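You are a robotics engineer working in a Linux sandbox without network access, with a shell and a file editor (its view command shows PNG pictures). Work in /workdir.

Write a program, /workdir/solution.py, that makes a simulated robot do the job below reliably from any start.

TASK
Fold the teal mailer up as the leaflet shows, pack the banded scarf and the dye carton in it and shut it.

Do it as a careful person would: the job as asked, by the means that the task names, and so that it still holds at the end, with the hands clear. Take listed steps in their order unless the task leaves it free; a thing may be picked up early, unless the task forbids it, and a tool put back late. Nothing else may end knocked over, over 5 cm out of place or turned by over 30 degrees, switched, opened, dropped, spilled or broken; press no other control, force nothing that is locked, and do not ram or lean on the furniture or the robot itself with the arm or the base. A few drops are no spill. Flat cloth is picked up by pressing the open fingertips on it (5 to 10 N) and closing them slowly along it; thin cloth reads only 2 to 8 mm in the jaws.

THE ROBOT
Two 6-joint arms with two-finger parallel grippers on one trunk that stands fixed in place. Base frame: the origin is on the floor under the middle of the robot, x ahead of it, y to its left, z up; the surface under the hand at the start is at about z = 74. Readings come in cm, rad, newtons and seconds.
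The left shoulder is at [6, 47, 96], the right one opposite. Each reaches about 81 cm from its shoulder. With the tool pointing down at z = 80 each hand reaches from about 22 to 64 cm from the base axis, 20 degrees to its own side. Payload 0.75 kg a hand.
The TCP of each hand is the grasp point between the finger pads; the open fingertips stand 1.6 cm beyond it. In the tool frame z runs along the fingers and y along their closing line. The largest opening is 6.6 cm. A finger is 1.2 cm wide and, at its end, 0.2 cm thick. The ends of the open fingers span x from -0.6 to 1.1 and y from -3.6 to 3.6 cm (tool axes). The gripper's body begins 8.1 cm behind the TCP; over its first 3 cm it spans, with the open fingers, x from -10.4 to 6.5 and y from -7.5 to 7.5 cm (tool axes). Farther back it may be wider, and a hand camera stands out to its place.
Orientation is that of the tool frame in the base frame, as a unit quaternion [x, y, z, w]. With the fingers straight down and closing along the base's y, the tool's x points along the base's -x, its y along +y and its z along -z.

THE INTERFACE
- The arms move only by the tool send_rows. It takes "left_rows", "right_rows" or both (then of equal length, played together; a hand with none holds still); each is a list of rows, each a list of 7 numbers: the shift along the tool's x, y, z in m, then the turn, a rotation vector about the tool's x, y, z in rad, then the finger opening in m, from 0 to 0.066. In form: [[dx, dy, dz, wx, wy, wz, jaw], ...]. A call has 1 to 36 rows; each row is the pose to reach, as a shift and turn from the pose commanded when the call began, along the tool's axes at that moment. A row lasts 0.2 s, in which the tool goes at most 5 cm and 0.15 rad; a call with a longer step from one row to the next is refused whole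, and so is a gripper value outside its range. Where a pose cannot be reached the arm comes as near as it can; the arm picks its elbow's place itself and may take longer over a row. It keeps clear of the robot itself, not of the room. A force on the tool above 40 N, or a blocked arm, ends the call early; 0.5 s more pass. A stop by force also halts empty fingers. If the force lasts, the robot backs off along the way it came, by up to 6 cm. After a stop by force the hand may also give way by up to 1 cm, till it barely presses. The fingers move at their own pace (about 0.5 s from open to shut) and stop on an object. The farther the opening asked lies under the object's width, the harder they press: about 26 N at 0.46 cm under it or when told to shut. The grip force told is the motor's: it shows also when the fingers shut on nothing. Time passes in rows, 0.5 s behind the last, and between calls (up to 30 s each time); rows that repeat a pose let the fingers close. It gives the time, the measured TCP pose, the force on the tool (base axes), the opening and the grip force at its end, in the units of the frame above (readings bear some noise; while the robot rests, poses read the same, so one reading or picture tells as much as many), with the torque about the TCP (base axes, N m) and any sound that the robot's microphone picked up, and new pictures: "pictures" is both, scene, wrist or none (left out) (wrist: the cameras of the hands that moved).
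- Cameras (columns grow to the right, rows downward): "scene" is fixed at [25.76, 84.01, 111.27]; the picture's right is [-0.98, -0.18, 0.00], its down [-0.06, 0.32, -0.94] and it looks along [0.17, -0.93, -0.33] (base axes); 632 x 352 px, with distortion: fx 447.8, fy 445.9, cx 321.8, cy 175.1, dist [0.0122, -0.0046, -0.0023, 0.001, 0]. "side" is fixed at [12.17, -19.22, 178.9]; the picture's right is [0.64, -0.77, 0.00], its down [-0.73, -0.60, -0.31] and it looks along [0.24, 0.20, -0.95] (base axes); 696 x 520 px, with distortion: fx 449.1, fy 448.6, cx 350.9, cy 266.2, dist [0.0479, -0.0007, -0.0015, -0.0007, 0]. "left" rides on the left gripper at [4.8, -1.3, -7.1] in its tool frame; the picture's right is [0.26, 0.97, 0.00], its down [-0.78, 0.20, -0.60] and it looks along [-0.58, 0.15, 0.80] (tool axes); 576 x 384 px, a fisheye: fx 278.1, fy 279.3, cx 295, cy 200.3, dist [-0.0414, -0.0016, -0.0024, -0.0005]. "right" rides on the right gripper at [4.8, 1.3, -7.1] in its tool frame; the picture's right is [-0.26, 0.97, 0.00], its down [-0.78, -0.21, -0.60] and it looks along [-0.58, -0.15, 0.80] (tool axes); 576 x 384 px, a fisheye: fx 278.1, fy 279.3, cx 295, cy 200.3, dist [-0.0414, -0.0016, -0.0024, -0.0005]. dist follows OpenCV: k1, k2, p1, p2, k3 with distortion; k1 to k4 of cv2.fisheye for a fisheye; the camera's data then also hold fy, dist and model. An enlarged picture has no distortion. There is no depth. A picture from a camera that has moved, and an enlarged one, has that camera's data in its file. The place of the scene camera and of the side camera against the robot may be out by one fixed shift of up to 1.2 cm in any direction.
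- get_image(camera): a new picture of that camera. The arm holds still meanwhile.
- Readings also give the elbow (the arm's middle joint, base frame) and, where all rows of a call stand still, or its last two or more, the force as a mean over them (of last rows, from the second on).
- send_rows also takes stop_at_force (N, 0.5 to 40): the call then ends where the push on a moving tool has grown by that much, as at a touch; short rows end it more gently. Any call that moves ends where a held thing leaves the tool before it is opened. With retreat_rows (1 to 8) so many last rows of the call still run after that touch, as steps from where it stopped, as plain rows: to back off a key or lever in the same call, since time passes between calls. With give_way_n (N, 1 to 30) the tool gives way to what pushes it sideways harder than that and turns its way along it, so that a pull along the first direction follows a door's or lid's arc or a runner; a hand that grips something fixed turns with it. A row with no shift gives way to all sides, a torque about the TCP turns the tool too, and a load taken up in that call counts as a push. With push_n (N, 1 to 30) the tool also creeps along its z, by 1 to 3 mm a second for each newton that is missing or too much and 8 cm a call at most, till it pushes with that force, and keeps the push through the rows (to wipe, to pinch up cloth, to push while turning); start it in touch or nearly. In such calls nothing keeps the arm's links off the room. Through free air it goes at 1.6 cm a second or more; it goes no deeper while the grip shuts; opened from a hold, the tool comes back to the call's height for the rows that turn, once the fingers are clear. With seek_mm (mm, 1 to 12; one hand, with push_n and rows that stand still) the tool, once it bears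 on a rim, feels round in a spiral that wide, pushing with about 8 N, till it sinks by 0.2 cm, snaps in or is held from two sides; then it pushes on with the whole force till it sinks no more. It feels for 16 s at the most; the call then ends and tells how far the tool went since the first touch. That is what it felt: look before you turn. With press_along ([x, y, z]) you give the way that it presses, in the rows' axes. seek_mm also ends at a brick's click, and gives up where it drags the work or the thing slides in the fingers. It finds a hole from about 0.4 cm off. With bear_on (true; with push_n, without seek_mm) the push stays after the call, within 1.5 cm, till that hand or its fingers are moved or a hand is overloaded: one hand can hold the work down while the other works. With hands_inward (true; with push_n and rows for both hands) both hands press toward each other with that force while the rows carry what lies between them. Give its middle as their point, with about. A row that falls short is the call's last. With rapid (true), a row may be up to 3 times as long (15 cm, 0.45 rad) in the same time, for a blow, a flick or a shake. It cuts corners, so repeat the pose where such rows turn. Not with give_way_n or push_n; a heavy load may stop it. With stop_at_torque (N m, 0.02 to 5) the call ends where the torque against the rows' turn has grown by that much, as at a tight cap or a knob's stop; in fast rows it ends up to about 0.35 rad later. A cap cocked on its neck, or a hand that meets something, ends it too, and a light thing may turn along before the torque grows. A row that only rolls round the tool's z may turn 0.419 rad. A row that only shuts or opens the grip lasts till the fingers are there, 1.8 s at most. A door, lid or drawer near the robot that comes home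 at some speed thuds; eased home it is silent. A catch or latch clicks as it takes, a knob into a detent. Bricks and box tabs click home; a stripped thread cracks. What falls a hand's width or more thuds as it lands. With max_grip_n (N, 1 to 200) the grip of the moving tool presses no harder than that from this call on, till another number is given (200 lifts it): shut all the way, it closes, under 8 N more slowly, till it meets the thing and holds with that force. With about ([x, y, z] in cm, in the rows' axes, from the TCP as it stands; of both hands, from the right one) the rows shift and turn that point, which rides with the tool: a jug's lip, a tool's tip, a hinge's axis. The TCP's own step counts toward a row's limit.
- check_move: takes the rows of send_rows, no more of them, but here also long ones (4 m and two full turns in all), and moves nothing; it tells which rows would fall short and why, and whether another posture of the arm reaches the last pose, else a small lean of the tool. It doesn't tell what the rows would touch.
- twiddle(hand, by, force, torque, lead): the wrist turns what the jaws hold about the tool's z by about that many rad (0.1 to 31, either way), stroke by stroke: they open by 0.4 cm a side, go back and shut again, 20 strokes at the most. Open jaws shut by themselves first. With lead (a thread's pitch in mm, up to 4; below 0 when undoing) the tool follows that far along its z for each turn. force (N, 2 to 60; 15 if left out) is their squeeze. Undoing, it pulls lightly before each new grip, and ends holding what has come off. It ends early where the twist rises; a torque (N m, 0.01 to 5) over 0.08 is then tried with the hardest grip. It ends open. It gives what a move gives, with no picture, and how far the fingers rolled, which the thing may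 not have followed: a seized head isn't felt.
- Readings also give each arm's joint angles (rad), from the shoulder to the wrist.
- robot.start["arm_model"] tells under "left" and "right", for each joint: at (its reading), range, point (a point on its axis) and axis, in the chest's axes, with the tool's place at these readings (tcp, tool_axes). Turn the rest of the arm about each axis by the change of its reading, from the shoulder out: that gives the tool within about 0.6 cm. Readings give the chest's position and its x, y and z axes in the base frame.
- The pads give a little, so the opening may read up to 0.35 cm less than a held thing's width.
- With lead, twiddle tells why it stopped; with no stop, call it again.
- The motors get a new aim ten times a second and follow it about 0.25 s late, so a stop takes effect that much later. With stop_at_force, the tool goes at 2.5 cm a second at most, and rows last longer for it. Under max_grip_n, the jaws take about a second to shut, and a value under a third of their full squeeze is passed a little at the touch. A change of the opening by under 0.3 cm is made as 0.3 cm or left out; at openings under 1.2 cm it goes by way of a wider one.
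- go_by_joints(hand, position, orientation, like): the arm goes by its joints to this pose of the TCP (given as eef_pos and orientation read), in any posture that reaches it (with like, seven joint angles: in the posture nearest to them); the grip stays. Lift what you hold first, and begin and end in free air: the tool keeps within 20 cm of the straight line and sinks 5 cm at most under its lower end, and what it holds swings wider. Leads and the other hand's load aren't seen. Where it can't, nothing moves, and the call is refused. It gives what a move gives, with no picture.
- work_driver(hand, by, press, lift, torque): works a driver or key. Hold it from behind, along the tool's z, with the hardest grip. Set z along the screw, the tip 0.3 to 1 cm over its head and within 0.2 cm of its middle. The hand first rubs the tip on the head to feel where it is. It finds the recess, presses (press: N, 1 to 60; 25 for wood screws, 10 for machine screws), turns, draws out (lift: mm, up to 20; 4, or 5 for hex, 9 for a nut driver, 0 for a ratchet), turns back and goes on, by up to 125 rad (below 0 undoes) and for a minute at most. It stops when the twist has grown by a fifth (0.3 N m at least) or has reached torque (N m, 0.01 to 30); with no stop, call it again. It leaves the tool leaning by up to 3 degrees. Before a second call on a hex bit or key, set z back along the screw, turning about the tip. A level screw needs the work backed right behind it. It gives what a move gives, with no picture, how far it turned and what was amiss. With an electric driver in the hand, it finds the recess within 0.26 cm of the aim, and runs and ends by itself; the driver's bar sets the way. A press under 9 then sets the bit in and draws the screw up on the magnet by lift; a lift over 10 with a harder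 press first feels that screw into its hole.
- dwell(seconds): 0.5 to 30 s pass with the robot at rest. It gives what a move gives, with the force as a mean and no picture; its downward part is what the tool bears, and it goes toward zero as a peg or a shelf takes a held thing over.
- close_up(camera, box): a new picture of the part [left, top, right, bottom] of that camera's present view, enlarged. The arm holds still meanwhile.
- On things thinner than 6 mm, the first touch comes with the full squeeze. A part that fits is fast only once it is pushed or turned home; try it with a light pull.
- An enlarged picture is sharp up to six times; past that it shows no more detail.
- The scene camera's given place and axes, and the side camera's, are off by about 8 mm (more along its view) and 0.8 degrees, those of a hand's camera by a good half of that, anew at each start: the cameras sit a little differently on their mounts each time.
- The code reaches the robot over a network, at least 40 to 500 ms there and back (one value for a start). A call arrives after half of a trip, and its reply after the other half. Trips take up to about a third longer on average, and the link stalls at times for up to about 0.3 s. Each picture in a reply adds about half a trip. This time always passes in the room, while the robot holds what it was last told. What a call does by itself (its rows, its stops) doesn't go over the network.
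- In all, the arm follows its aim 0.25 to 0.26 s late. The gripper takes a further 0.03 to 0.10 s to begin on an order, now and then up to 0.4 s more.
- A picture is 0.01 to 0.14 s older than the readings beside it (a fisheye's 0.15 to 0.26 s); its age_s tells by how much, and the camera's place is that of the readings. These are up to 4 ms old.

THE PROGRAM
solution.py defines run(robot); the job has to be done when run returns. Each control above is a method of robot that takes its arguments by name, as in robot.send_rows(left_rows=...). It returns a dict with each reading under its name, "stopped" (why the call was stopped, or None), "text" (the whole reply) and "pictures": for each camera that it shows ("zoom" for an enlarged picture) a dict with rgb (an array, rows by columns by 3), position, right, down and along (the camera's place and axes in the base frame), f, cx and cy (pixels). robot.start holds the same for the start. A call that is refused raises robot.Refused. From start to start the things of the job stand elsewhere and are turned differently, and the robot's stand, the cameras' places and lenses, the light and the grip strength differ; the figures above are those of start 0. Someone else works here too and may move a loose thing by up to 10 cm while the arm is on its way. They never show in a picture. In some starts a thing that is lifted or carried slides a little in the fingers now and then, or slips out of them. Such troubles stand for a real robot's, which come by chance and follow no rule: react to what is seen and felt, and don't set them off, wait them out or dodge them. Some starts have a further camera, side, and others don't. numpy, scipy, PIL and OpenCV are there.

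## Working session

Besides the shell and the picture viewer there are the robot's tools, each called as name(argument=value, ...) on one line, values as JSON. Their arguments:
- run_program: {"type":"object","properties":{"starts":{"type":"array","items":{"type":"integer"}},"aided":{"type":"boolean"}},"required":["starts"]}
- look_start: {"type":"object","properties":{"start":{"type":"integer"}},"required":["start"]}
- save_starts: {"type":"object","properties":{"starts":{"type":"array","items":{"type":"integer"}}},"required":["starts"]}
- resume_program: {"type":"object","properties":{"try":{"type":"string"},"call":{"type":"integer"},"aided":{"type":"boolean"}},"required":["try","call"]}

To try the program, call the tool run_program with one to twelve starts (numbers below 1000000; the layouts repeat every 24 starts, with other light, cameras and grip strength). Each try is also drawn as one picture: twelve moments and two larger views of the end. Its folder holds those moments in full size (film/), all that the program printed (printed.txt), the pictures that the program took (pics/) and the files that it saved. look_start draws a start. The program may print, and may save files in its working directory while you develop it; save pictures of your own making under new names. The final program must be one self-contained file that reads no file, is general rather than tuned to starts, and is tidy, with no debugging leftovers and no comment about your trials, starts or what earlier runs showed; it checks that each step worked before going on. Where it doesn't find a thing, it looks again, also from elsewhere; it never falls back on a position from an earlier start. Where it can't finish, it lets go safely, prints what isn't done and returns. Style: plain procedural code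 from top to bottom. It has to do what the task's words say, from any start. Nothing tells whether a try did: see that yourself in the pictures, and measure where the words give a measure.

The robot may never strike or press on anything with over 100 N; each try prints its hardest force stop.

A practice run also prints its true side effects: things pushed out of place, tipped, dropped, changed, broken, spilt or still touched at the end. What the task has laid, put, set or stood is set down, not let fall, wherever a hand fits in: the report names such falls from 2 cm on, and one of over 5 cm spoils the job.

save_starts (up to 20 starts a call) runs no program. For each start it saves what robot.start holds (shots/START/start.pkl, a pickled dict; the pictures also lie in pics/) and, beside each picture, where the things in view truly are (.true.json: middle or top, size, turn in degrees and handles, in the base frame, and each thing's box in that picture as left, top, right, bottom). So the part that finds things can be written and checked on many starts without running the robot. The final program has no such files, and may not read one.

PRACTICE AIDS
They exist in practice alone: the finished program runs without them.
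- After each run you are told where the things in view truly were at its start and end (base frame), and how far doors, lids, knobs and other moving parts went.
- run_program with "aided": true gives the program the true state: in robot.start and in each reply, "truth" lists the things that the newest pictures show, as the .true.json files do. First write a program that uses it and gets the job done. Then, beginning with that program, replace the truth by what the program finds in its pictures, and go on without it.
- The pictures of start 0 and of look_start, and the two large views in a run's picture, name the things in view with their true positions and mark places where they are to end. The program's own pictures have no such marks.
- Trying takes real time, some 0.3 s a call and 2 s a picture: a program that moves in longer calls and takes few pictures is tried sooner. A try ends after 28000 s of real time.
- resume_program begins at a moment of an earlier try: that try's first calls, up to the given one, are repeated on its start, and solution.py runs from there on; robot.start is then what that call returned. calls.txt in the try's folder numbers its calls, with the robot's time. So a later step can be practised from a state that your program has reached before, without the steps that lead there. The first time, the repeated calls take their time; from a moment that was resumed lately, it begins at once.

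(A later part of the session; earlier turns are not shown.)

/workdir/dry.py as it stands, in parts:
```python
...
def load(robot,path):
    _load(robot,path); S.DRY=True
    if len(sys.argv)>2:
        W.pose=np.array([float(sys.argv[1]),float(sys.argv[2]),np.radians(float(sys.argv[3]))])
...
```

```bash
cd /workdir; cat chk.py; ls runs | tail -5; ls runs/065* ; ls runs/065*/pics | head -50; cat exp/e42.py | head -60; ls shots/0 shots/0/pics; cat shots/0/pics/000_right.true.json | head -c 5000
```

```text
"""offline clearance + IK checker"""
import numpy as np, cv2, pickle, types, glob
from scipy.spatial import cKDTree
def load(extra=''):
    S=types.ModuleType('S'); exec(''.join(open(f).read() for f in sorted(glob.glob('/workdir/src/*.py')))+extra,S.__dict__); return S
def loft(secs,step=0.45):
    P=[]
    for (z0,*a),(z1,*b) in zip(secs,secs[1:]):
        for t in np.linspace(0,1,int(abs(z1-z0)/step)+2):
            x0,x1,y0,y1=np.array(a)*(1-t)+np.array(b)*t; z=z0+(z1-z0)*t
            xs=np.linspace(x0,x1,int((x1-x0)/step)+2); ys=np.linspace(y0,y1,int((y1-y0)/step)+2)
            P+=[(x,y,z) for i,x in enumerate(xs) for j,y in enumerate(ys) if t in(0,1) or i in(0,len(xs)-1) or j in(0,len(ys)-1)]
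    return np.array(P)
FING=loft([(1.6,-0.11,0.87,0,0.21),(-2.3,-1.5,1.66,0.38,1.87),(-3.6,-2.0,2.9,0.5,2.3),(-4.9,-2.5,2.9,0.6,2.4),(-5.4,-1.9,2.0,0.65,2.3),(-8.1,-1.9,2.0,0.9,2.2)],0.35)
BODY={'rail':loft([(-8.1,-2.4,3.2,-7.3,7.3),(-10,-2.4,3.2,-7.3,7.3)],0.6),'motor':loft([(-10,-2.8,2.5,-2.2,2.2),(-21,-2.8,2.5,-2.5,2.5)],0.8),
 'housing':loft([(-9.0,-10.2,-7,-2.6,2.6),(-11,-10.4,-4.5,-2.6,2.6),(-13.5,-7,-2.8,-2.6,2.6)],0.7),'cam':loft([(-6.4,4.6,6.5,-2.3,2.3),(-8.6,3.2,6.5,-2.3,2.3)],0.6)}
def parts(p,R,jaw,f=None):
    d={k:v@R.T+p for k,v in BODY.items()}
    for s in (1,-1): d['f+' if s>0 else 'f-']=((FING+[0,jaw/2,0])*[1,s,1])@R.T+p
    return d
_SDF={}
def sdf(S,name):
    if name not in _SDF:
        m=np.zeros((1000,1000),'u1'); cv2.fillPoly(m,[np.round((np.array(S.PANELS[name][3])+50)*10).astype('i4')],1)
        _SDF[name]=(cv2.distanceTransform(1-m,cv2.DIST_L2,0)-cv2.distanceTransform(m,cv2.DIST_L2,0))/10
    return _SDF[name]
def panel_dist(S,pts,name,fr):
    R,t=fr[name]; q=(pts-t)@R; ij=np.clip(np.round((q[:,:2]+50)*10).astype(int),0,999); d=sdf(S,name)[ij[:,1],ij[:,0]]; h=np.abs(q[:,2]-0.15)-0.15
    return np.where((d<0)&(h<0),np.maximum(d,h),np.hypot(np.maximum(d,0),np.maximum(h,0))).min()
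def report(S,pose,angle,other=None,lim=0.8,flim=0.25):
    P=parts(*pose); fr=S.panel_frames(angle); out=[]
    for k,v in P.items():
        m=S.in_mailer(v); L=flim if k[0]=='f' else lim
        if m[:,2].min()<L and k[0]!='f': out.append(f'{k}/table {m[:,2].min():.1f}')
        b=np.hypot(np.maximum(v[:,0]-18,0),np.maximum(v[:,2]-83,0)).min()
        if b<2.5: out.append(f'{k}/bench {b:.1f}')
        for n in S.PANELS:
            d=panel_dist(S,m,n,fr)
            if d<L: out.append(f'{k}/{S.short(n)} {d:.1f}')
    if other is not None:
        d=cKDTree(np.vstack(list(parts(*other).values()))).query(np.vstack(list(P.values()))[::3])[0].min()
        if d<4: out.append(f'HAND {d:.1f}')
    return ', '.join(out)
def draw(S,poses,angle,views=((0,89),(200,25),(-90,0),(180,0)),sc=7,size=(330,260),centre=(0,3,5)):
    fr=S.panel_frames(angle); ims=[]
    for az,el in views:
        az,el=np.radians([az if el<89 else -90,el]); e=np.array([np.cos(az)*np.cos(el),np.sin(az)*np.cos(el),np.sin(el)]); r=S.unit(np.cross([0,0,1],e)); u=np.cross(e,r)
        pr=lambda X:np.round(np.c_[size[0]/2+sc*(X-centre)@r,size[1]/2-sc*(X-centre)@u]).astype('i4')
        im=np.full((size[1],size[0],3),255,'u1')
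        for pose in poses:
            for k,v in parts(*pose).items(): cv2.polylines(im,[cv2.convexHull(pr(S.in_mailer(v)))],True,(0,0,200) if k[0]=='f' else (90,90,90))
        for n,(R,t) in fr.items():
            o=np.array(S.PANELS[n][3]); cv2.polylines(im,[pr(np.c_[o,np.full(len(o),0.15)]@R.T+t)],True,(150,130,0))
        ims.append(im)
    return np.hstack(ims)
def setup(S,start=7,pose=(34,17,-90)):
    st=pickle.load(open(f'/workdir/shots/{start}/start.pkl','rb'))
    for h in S.HANDS: S.W.arm[h]=S.make_arm(st,h); S.W.arm[h].q=S.inverse(S.W.arm[h],np.array([36,-S.SIDE[h]*22,96.]),np.diag([-1.,1,-1]),S.W.arm[h].q)[0]; S.W.arm[h].goal=S.tool_pose(h)
    S.W.pose=np.array([pose[0],pose[1],np.radians(pose[2])])
def walk(S,h,items,other=None,quiet=False):
    arm=S.W.arm[h]
    for tag,pose,angle in items:
        m5=9;dq=0;em=0
        for p,R,j,_ in S.densify(arm,[pose],2,0.1):
            q,e=S.inverse(arm,p,R,arm.q); dq=max(dq,abs(q-arm.q).max()); m5=min(m5,abs(q[4])); arm.q=q; em=max(em,e)
        arm.goal=pose[:2]; arm.jaw=pose[2]
        print(f'{h[0]} {tag:8s}',np.degrees(q).round().astype(int),f'q5>{np.degrees(m5):.0f} dq {np.degrees(dq):.0f}',f'MISS {em:.1f}' if em>0.05 else '',report(S,pose,angle,other))
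061_start7
062_start7
063_start7
064_start7
065_start7
calls.txt
close.state
done.state
film
film.png
log.pkl
lwing.state
pics
printed.txt
rwing.state
solution.py
tuck.state
360_side.json
360_side.png
369_scene.json
369_scene.png
370_side.json
370_side.png
382_scene.json
382_scene.png
383_side.json
383_side.png
389_scene.json
389_scene.png
390_side.json
390_side.png
402_scene.json
402_scene.png
403_side.json
403_side.png
407_scene.json
407_scene.png
408_side.json
408_side.png
411_scene.json
411_scene.png
412_side.json
412_side.png
416_scene.json
416_scene.png
417_side.json
417_side.png
420_scene.json
420_scene.png
421_side.json
421_side.png
423_scene.json
423_scene.png
424_side.json
424_side.png
426_scene.json
426_scene.png
427_side.json
427_side.png
429_scene.json
429_scene.png
430_side.json
430_side.png
432_scene.json
432_scene.png
433_side.json
433_side.png
OTHER={'left':'right','right':'left'}
def pinch(o):
    h=OTHER[o]; K=(180,32,0); P=lambda x,y,z,j,f=0: spot((x,y,z),K,j,0,(0,0,-f),side=h)
    fly(**{o:[P(16,-6,15,3.5),P(5.5,-6,8.5,3.5)]})
    play({o:[P(3.6,-5.65,4,3.5)]},speed=1,free=True)
    play({o:[P(3.6,-5.65,4,0)]},speed=0.1,hold=3); play({o:[P(3.6,-5.65,4,0,5)]},speed=0.5); see('pinch',o)
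def unpinch(o):
    h=OTHER[o]
    play({o:[here(o)._replace(force=np.zeros(3))]},speed=1); play({o:[here(o,3.5)]},hold=2)
    play({o:[spot(p,(180,32,0),3.5,side=h) for p in ((5.5,-5.8,8.5),(18,-6,15))]},free=True)
def brace(h):
    K=(0,50,180); P=lambda x,z,f=0: spot((x,-1.6,z),K,5.0,0,(0,0,-f),side=h)
    fly(**{h:[P(-17,12),P(-11,9)]})
    play({h:[P(-9.1,7.6)]},speed=0.7,free=True)
    play({h:[P(-9.1,7.0),P(-9.1,7.0,6)]},speed=0.4); see('brace',h)
def wing(h):
    n='left wing'
    def at_(a,jaw,back=0):
        A={k:W.angle.get(k.replace('left',h),0) for k in PANELS}; A[n]=a
        r,s=panel_frames(A)[n]
        rot=r@np.array([[-1.,0,0],[0,0,-1],[0,-1,0]])
        p=r@np.array([-8.22-4.2,19.5+back,HALF])+s-rot@fingertip(jaw,0)
        f=np.array([-SIDE[h],1,1])
        return Pose(in_world(p*f),mailer_axes()@(rot*f[:,None]*f[[1,0,2]]),jaw)
    fly(**{h:[spot((-18,0,20),(0,0,0),4,side=h),at_(0,4,4)]})
    play({h:[at_(0,4)]},speed=1,free=True); play({h:[at_(0,0)]},hold=2)
    play({h:[at_(a,0) for a in range(15,91,15)]},speed=1)
    play({h:[at_(a,0) for a in (105,120,135,145,155)]},speed=1); take_readings(W.robot.dwell(seconds=DW[h]))
    play({h:[at_(a,0) for a in (135,120,105,96)]},speed=1.5); play({h:[at_(96,3)]},hold=2); play({h:[at_(96,3,4)]},free=True); W.angle[h+' wing']=90
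    fly(**{h:[spot((-18,-2,20),(0,0,90),4,side=h)]}); see('wing',h)
def tuck(h='left'):
    def at_(a,jaw,back=0,lid=0):
        rot=about([1,0,0],a+lid)@leaning(0,25,0); p=on_panel('tuck',np.array([-3,22.86+4.0,HALF]),{**W.angle,'tuck':a,'lid':lid})-back*rot[:,2]
        return Pose(in_world(p-rot@fingertip(jaw,0)),mailer_axes()@rot,jaw)
    fly(left=[spot((-14,0,26),(0,15,0),4),at_(0,4,4)])
    play({h:[at_(0,4)]},speed=1,free=True); play({h:[at_(0,0)]},hold=2); see('tp',h,upd=False)
    play({h:[at_(a,0,0,-a/10) for a in range(20,101,20)]},speed=1); take_readings(W.robot.dwell(seconds=10)); see('t100',h,upd=False)
    play({h:[at_(a,0) for a in (80,66)]},speed=1.5); play({h:[at_(66,3)]},hold=2); play({h:[at_(66,3,4)]},free=True); W.angle['tuck']=66; see('tuck',h)
def unbrace(h):
    play({h:[lifted(h,0),lifted(h,1)]},speed=1); play({h:[spot((-18,-2,13),(0,50,180),5.0,side=h)]},free=True)
def close(h='left'):
    X=-3.0
    def pt(name,r,phi,t): return on_panel(name,np.array([X,22.86+r,-0.05]),{'back':90,'lid':phi,'tuck':t})
    def front(phi,t,psi,jaw,up=0,r=3.4): return spot(pt('tuck',r,phi,t)+up*UP,(90,psi,0),jaw,-1)
    def width(phi,t,psi,r=3.4):
        A=pt('tuck',r,phi,t); d=np.array([0,np.cos(np.radians(psi)),np.sin(np.radians(psi))]); a,b=pt('lid',0,phi,t),pt('lid',-5,phi,t)
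        k=np.linalg.solve(np.array([d[1:],(a-b)[1:]]).T,(a-A)[1:]); return k[0]-0.2
    p0,t0=W.angle['lid'],W.angle['tuck']
    fly(left=[spot((-3,-3,25),(90,30,0),5,-1),front(p0,t0,0,5,5)])
    play({h:[front(p0,t0,0,5,0.6)]},speed=1,free=True); see('over',h,-1,upd=False)
    play({h:[front(p0,t0,0,5),front(p0,75,0,5),front(10,95,0,5)]},speed=0.5); see('10,95',h,-1,upd=False)
    for phi,t,psi in ((20,110,0),(35,118,5),(50,118,18),(60,118,26),(70,116,30)):
        play({h:[front(phi,t,psi,width(phi,t,psi))]},speed=0.5); see(f'{phi},{t}',h,-1,upd=False)
    def back(phi,psi,jaw,f=0): return spot(pt('lid',-3.0,phi,90),(90,psi,0),jaw,1,(0,0,-f))
    play({h:[back(73,25,5.5),back(80,15,6)]},speed=0.4); see('80',h,1,upd=False)
    play({h:[back(90,10,6,3),back(90,10,6,8)]},speed=0.4,hold=3); see('90',h,1,upd=False)
    let_go(h,8); see('off',h)
def done(): unbrace('right'); W.robot.dwell(seconds=5); see('done')
DW={'right':30,'left':10}
def rwing(): unpinch('right'); fly(left=[spot((-17,-4,14),(0,25,-45),0)]); brace('left'); wing('right'); unbrace('left')
shots/0:
pics
start.pkl

shots/0/pics:
000_left.json
000_left.png
000_left.true.json
000_right.json
000_right.png
000_right.true.json
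000_scene.json
000_scene.png
000_scene.true.json
000_side.json
000_side.png
000_side.true.json
{"time_s": 0.0, "things": [{"name": "teal mailer", "centre": [26.8, 10.2, 74.1], "size": [18.6, 11.3, 0.3], "yaw": -98.0, "tilt": 0, "foot_top_z": [74.0, 74.3], "box": [463, -60, 543, 8]}, {"name": "banded scarf", "centre": [43.2, -38.2, 75.8], "size": [11.4, 5.4, 1.9], "yaw": 147.0, "tilt": 0, "foot_top_z": [74.9, 76.8], "box": [217, 50, 278, 149]}, {"name": "teal mailer inside", "top": [27.2, 10.2, 74.3], "size": [14.2, 8.6], "yaw": -98.0}, {"name": "dye carton", "centre": [49.1, -30.1, 75.8], "size": [9.0, 5.2, 1.8], "yaw": 138.0, "tilt": 0, "foot_top_z": [74.9, 76.7], "box": [290, 83, 361, 164]}, {"name": "goods board", "centre": [46.1, -34.2, 74.4], "size": [16.0, 22.0, 0.9], "yaw": 143.0, "tilt": 0, "foot_top_z": [74.0, 74.9], "box": [192, 30, 393, 185]}, {"name": "teal mailer back wall", "centre": [35.5, 9.0, 74.1], "moves": "turns", "axis": [-0.15, -0.99, 0.0], "pivot": [32.4, 9.4, 74.1], "now": -0.0, "shut_open": [90.0, 0.0], "box": [459, -51, 564, 53]}, {"name": "teal mailer right outer wall", "centre": [24.9, -2.1, 74.1], "moves": "turns", "axis": [-0.99, 0.15, 0.0], "pivot": [25.4, 1.0, 74.1], "now": -0.0, "shut_open": [90.0, 0.0], "box": [425, -75, 508, -10]}, {"name": "teal mailer right back ear", "centre": [33.7, -2.4, 74.1], "handles": [[33.0, -4.3, 74.1]], "moves": "turns", "axis": [-0.99, 0.15, 0.0], "pivot": [34.2, 0.0, 74.1], "now": 0.0, "shut_open": [90.0, 0.0], "box": [445, -45, 512, 19]}, {"name": "teal mailer front wall", "centre": [18.1, 11.5, 74.1], "moves": "turns", "axis": [0.15, 0.99, 0.0], "pivot": [21.2, 11.1, 74.1], "now": 0.0, "shut_open": [90.0, 0.0]}, {"name": "teal mailer right wall top", "centre": [24.4, -5.6, 74.1], "moves": "turns", "axis":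 [-0.99, 0.15, 0.0], "pivot": [24.5, -5.2, 74.1], "now": 0.0, "shut_open": [90.0, 0.0], "box": [423, -76, 468, -32]}, {"name": "teal mailer right front ear", "centre": [16.5, 0.1, 74.1], "handles": [[16.6, -1.8, 74.1]], "moves": "turns", "axis": [-0.99, 0.15, 0.0], "pivot": [16.7, 2.7, 74.1], "now": -0.0, "shut_open": [90.0, 0.0]}, {"name": "teal mailer left outer wall", "centre": [28.6, 22.6, 74.1], "moves": "turns", "axis": [0.99, -0.15, 0.0], "pivot": [28.2, 19.5, 74.1], "now": -0.0, "shut_open": [90.0, 0.0]}, {"name": "teal mailer left back ear", "centre": [37.0, 20.3, 74.1], "handles": [[36.9, 22.3, 74.1]], "moves": "turns", "axis": [0.99, -0.15, 0.0], "pivot": [36.9, 17.8, 74.1], "now": 0.0, "shut_open": [90.0, 0.0]}, {"name": "teal mailer lid", "centre": [44.0, 7.7, 74.1], "moves": "turns", "axis": [-0.15, -0.99, 0.0], "pivot": [38.6, 8.5, 74.1], "now": -0.0, "shut_open": [90.0, 0.0], "box": [463, -21, 582, 117]}, {"name": "teal mailer right lid wing", "centre": [42.5, -2.7, 74.1], "handles": [[43.3, -5.2, 74.1]], "moves": "turns", "axis": [-0.99, 0.15, 0.0], "pivot": [42.7, -0.4, 74.1], "now": 0.0, "shut_open": [90.0, 0.0], "box": [451, -7, 523, 83]}, {"name": "teal mailer right inner wall", "centre": [23.9, -9.0, 74.1], "handles": [[23.6, -11.3, 74.1]], "moves": "turns", "axis": [-0.99, 0.15, 0.0], "pivot": [24.4, -5.9, 74.1], "now": 0.0, "shut_open": [90.0, 0.0], "box": [384, -87, 467, -28]}]}
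```

View /workdir/start0/pics/000_scene.png

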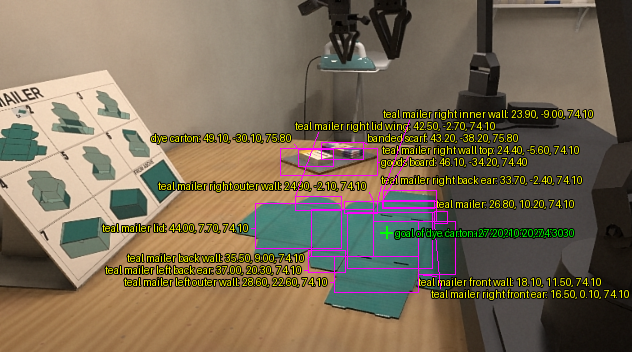

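View /workdir/start0/pics/000_side.png

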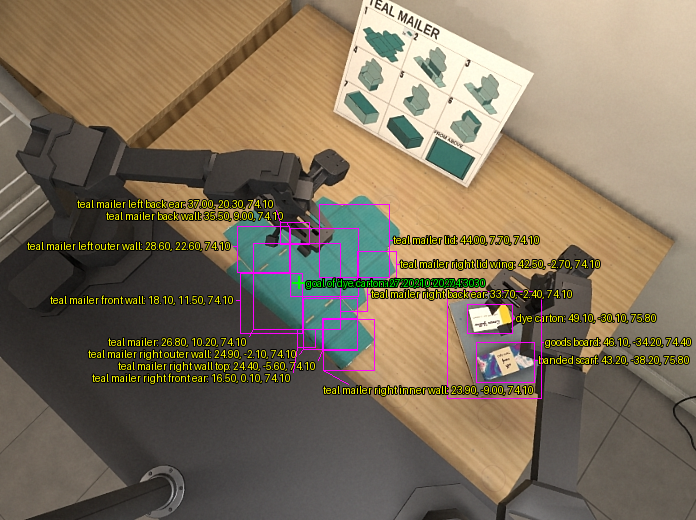

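```bash
cd /workdir; cat > g1.py <<'E'
import pickle,json,cv2,numpy as np
ims=[]
for i in range(24):
    st=pickle.load(open(f'shots/{i}/start.pkl','rb')); T={t['name']:t for t in json.load(open(f'shots/{i}/pics/000_right.true.json'))['things']}
    print(i,st['left_eef_pos'],st['right_eef_pos'],[ (n[:5],T[n]['centre'][:2],T[n]['yaw']) for n in('goods board','banded scarf','dye carton') if n in T])
    if 'goods board' in T and len(ims)<12:
        b=T['goods board']['box']; c=((b[0]+b[2])/2,(b[1]+b[3])/2)
        ims.append(cv2.resize(cv2.getRectSubPix(st['pictures']['right']['rgb'],(220,160),c),None,fx=1.5,fy=1.5,interpolation=cv2.INTER_CUBIC))
cv2.imwrite('pics/t.png',np.vstack([np.hstack(ims[k:k+4]) for k in(0,4,8)])[:,:,::-1])
E
python3 g1.py; grep -n -A22 "def drag" src_v2/*.py | head -40
```

```text
0 [28.24, 6.58, 106.2] [41.65, -30.88, 102.23] [('goods', [46.1, -34.2], 143.0), ('bande', [43.2, -38.2], 147.0), ('dye c', [49.1, -30.1], 138.0)]
1 [37.92, 17.69, 96.86] [32.88, -71.43, 101.49] [('bande', [44.2, -24.2], 74.0), ('dye c', [53.6, -27.6], 65.0)]
2 [35.05, 5.18, 103.6] [42.09, -27.64, 99.05] [('goods', [49.3, -31.0], -108.0), ('bande', [54.0, -32.6], -104.0), ('dye c', [44.6, -29.4], -113.0)]
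3 [37.81, 17.78, 100.32] [33.41, -11.82, 105.49] [('bande', [54.2, -26.7], 180.0), ('dye c', [54.9, -16.7], 171.0)]
4 [32.57, 13.83, 104.14] [32.97, -12.82, 98.42] [('goods', [37.6, -16.4], -135.0), ('bande', [41.1, -19.9], -131.0), ('dye c', [34.1, -12.9], -140.0)]
5 [32.45, 14.18, 102.87] [27.57, -8.97, 106.64] [('bande', [33.3, -20.6], 21.0), ('dye c', [36.3, -30.1], 12.0)]
6 [31.13, 16.87, 105.71] [31.52, -16.09, 105.82] [('goods', [39.6, -26.5], 49.0), ('bande', [35.8, -23.2], 53.0), ('dye c', [43.4, -29.8], 44.0)]
7 [38.75, 15.7, 98.29] [38.42, -24.35, 104.18] [('goods', [45.0, -26.4], 84.0), ('bande', [40.0, -25.9], 88.0), ('dye c', [49.9, -26.9], 79.0)]
8 [35.3, 2.48, 102.29] [35.17, -35.21, 103.2] [('goods', [47.0, -34.1], -91.0), ('bande', [52.0, -34.2], -87.0), ('dye c', [42.0, -34.0], -96.0)]
9 [32.81, 26.02, 107.05] [28.68, -4.32, 106.11] [('bande', [42.2, -25.4], -152.0), ('dye c', [38.1, -16.2], -161.0)]
10 [32.1, 15.0, 104.14] [39.54, -13.54, 97.11] [('goods', [52.2, -17.5], -75.0), ('bande', [57.0, -16.2], -71.0), ('dye c', [47.4, -18.8], -80.0)]
11 [44.83, 39.66, 100.35] [35.28, -2.73, 101.95] [('goods', [48.3, -14.1], -173.0), ('bande', [49.0, -19.1], -169.0), ('dye c', [47.7, -9.2], -178.0)]
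12 [28.79, 3.54, 105.32] [40.25, -38.52, 104.59] [('goods', [41.6, -33.4], 20.0), ('bande', [39.9, -28.7], 24.0), ('dye c', [43.3, -38.1], 15.0)]
13 [28.94, -0.35, 94.61] [35.1, -42.05, 97.88] [('goods', [33.6, -34.6], -161.0), ('bande', [35.2, -39.4], -157.0), ('dye c', [31.9, -29.9], -166.0)]
14 [28.65, 4.55, 107.24] [41.15, -33.99, 107.69] [('goods', [40.0, -31.1], 155.0), ('bande', [37.9, -35.6], 159.0), ('dye c', [42.1, -26.5], 150.0)]
15 [34.93, 5.39, 100.12] [44.08, -35.83, 102.46] [('goods', [44.0, -30.7], -57.0), ('bande', [48.2, -27.9], -53.0), ('dye c', [39.8, -33.4], -62.0)]
16 [36.87, 19.62, 99.16] [33.45, -11.64, 104.54] [('goods', [41.9, -16.7], 145.0), ('bande', [39.1, -20.8], 149.0), ('dye c', [44.8, -12.7], 140.0)]
17 [33.84, 10.48, 102.36] [37.44, -18.52, 101.0] [('goods', [52.3, -30.6], -1.0), ('bande', [52.4, -25.6], 3.0), ('dye c', [52.2, -35.6], -6.0)]
18 [35.28, 3.01, 100.16] [39.63, -41.05, 107.46] [('bande', [41.8, -39.6], -99.0), ('dye c', [32.1, -37.4], -108.0)]
19 [37.99, 17.49, 97.04] [32.08, -14.83, 102.35] [('bande', [40.8, -25.7], 113.0), ('dye c', [50.2, -22.4], 104.0)]
20 [28.58, 4.91, 106.94] [40.6, -32.8, 97.23] [('goods', [45.5, -33.9], 93.0), ('bande', [40.5, -34.2], 97.0), ('dye c', [50.5, -33.7], 88.0)]
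21 [28.84, 3.32, 104.2] [34.31, -29.55, 99.15] [('goods', [43.8, -33.2], 35.0), ('bande', [40.9, -29.1], 39.0), ('dye c', [46.6, -37.3], 30.0)]
22 [32.86, 13.25, 101.13] [33.71, -10.77, 100.82] [('goods', [44.6, -25.6], -8.0), ('bande', [45.4, -20.6], -4.0), ('dye c', [43.9, -30.5], -13.0)]
23 [34.32, 8.76, 99.25] [43.81, -26.97, 97.32] [('goods', [38.0, -25.2], 79.0), ('bande', [33.1, -24.2], 83.0), ('dye c', [42.9, -26.2], 74.0)]
src_v2/f_fold.py:51:def drag(hand, pose):
src_v2/f_fold.py-52-    """Slides the mailer to a pose under the hand that presses on it."""
src_v2/f_fold.py-53-    arm, path, start = W.arm[hand], [], W.pose.copy()
src_v2/f_fold.py-54-    p, rot = in_mailer(arm.goal[0]), mailer_axes().T @ arm.goal[1]
src_v2/f_fold.py-55-    for t in np.linspace(0, 1, 7)[1:]:
src_v2/f_fold.py-56-        W.pose = start + (np.array(pose) - start) * t
src_v2/f_fold.py-57-        path.append(Pose(in_world(p), mailer_axes() @ rot, arm.jaw, arm.force))
src_v2/f_fold.py-58-    play({hand: path}, speed=1.0, spin=0.06)
src_v2/f_fold.py-59-
src_v2/f_fold.py-60-
src_v2/f_fold.py-61-def lift_edge(hand, name, along, radius, lean, finger, side="left"):
src_v2/f_fold.py-62-    """Sets an open finger on the table beside a flat flap, bears against the flap's edge and lifts it a little."""
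src_v2/f_fold.py-63-    def beside(gap, height, down=0, bear=0):
src_v2/f_fold.py-64-        pose = on_flap(name, 0, along, radius + gap, lean, 6.0, finger, bear=bear, gap=-height, side=side)
src_v2/f_fold.py-65-        return pose._replace(force=pose.force - down * UP)
src_v2/f_fold.py-66-    fly(**{hand: [beside(0.7, 8), beside(0.7, 2.5)]})
src_v2/f_fold.py-67-    for _ in range(4):
src_v2/f_fold.py-68-        play({hand: [beside(0.7, 0.6)]}, speed=0.7, free=True)
src_v2/f_fold.py-69-        play({hand: [beside(0.7, 0, 1), beside(0, 0, 1), beside(0, 0, 1, 6)]}, speed=0.15)
src_v2/f_fold.py-70-        play({hand: [beside(0, 0, 0, 6), on_flap(name, 13, along, radius, lean, 6.0, finger, bear=6, gap=0, side=side)]},
src_v2/f_fold.py-71-             speed=0.3)
src_v2/f_fold.py-72-        print('bite', W.reply[hand + "_finger_force"])
src_v2/f_fold.py-73-        if W.reply[hand + "_finger_force"] > 1.2:
```

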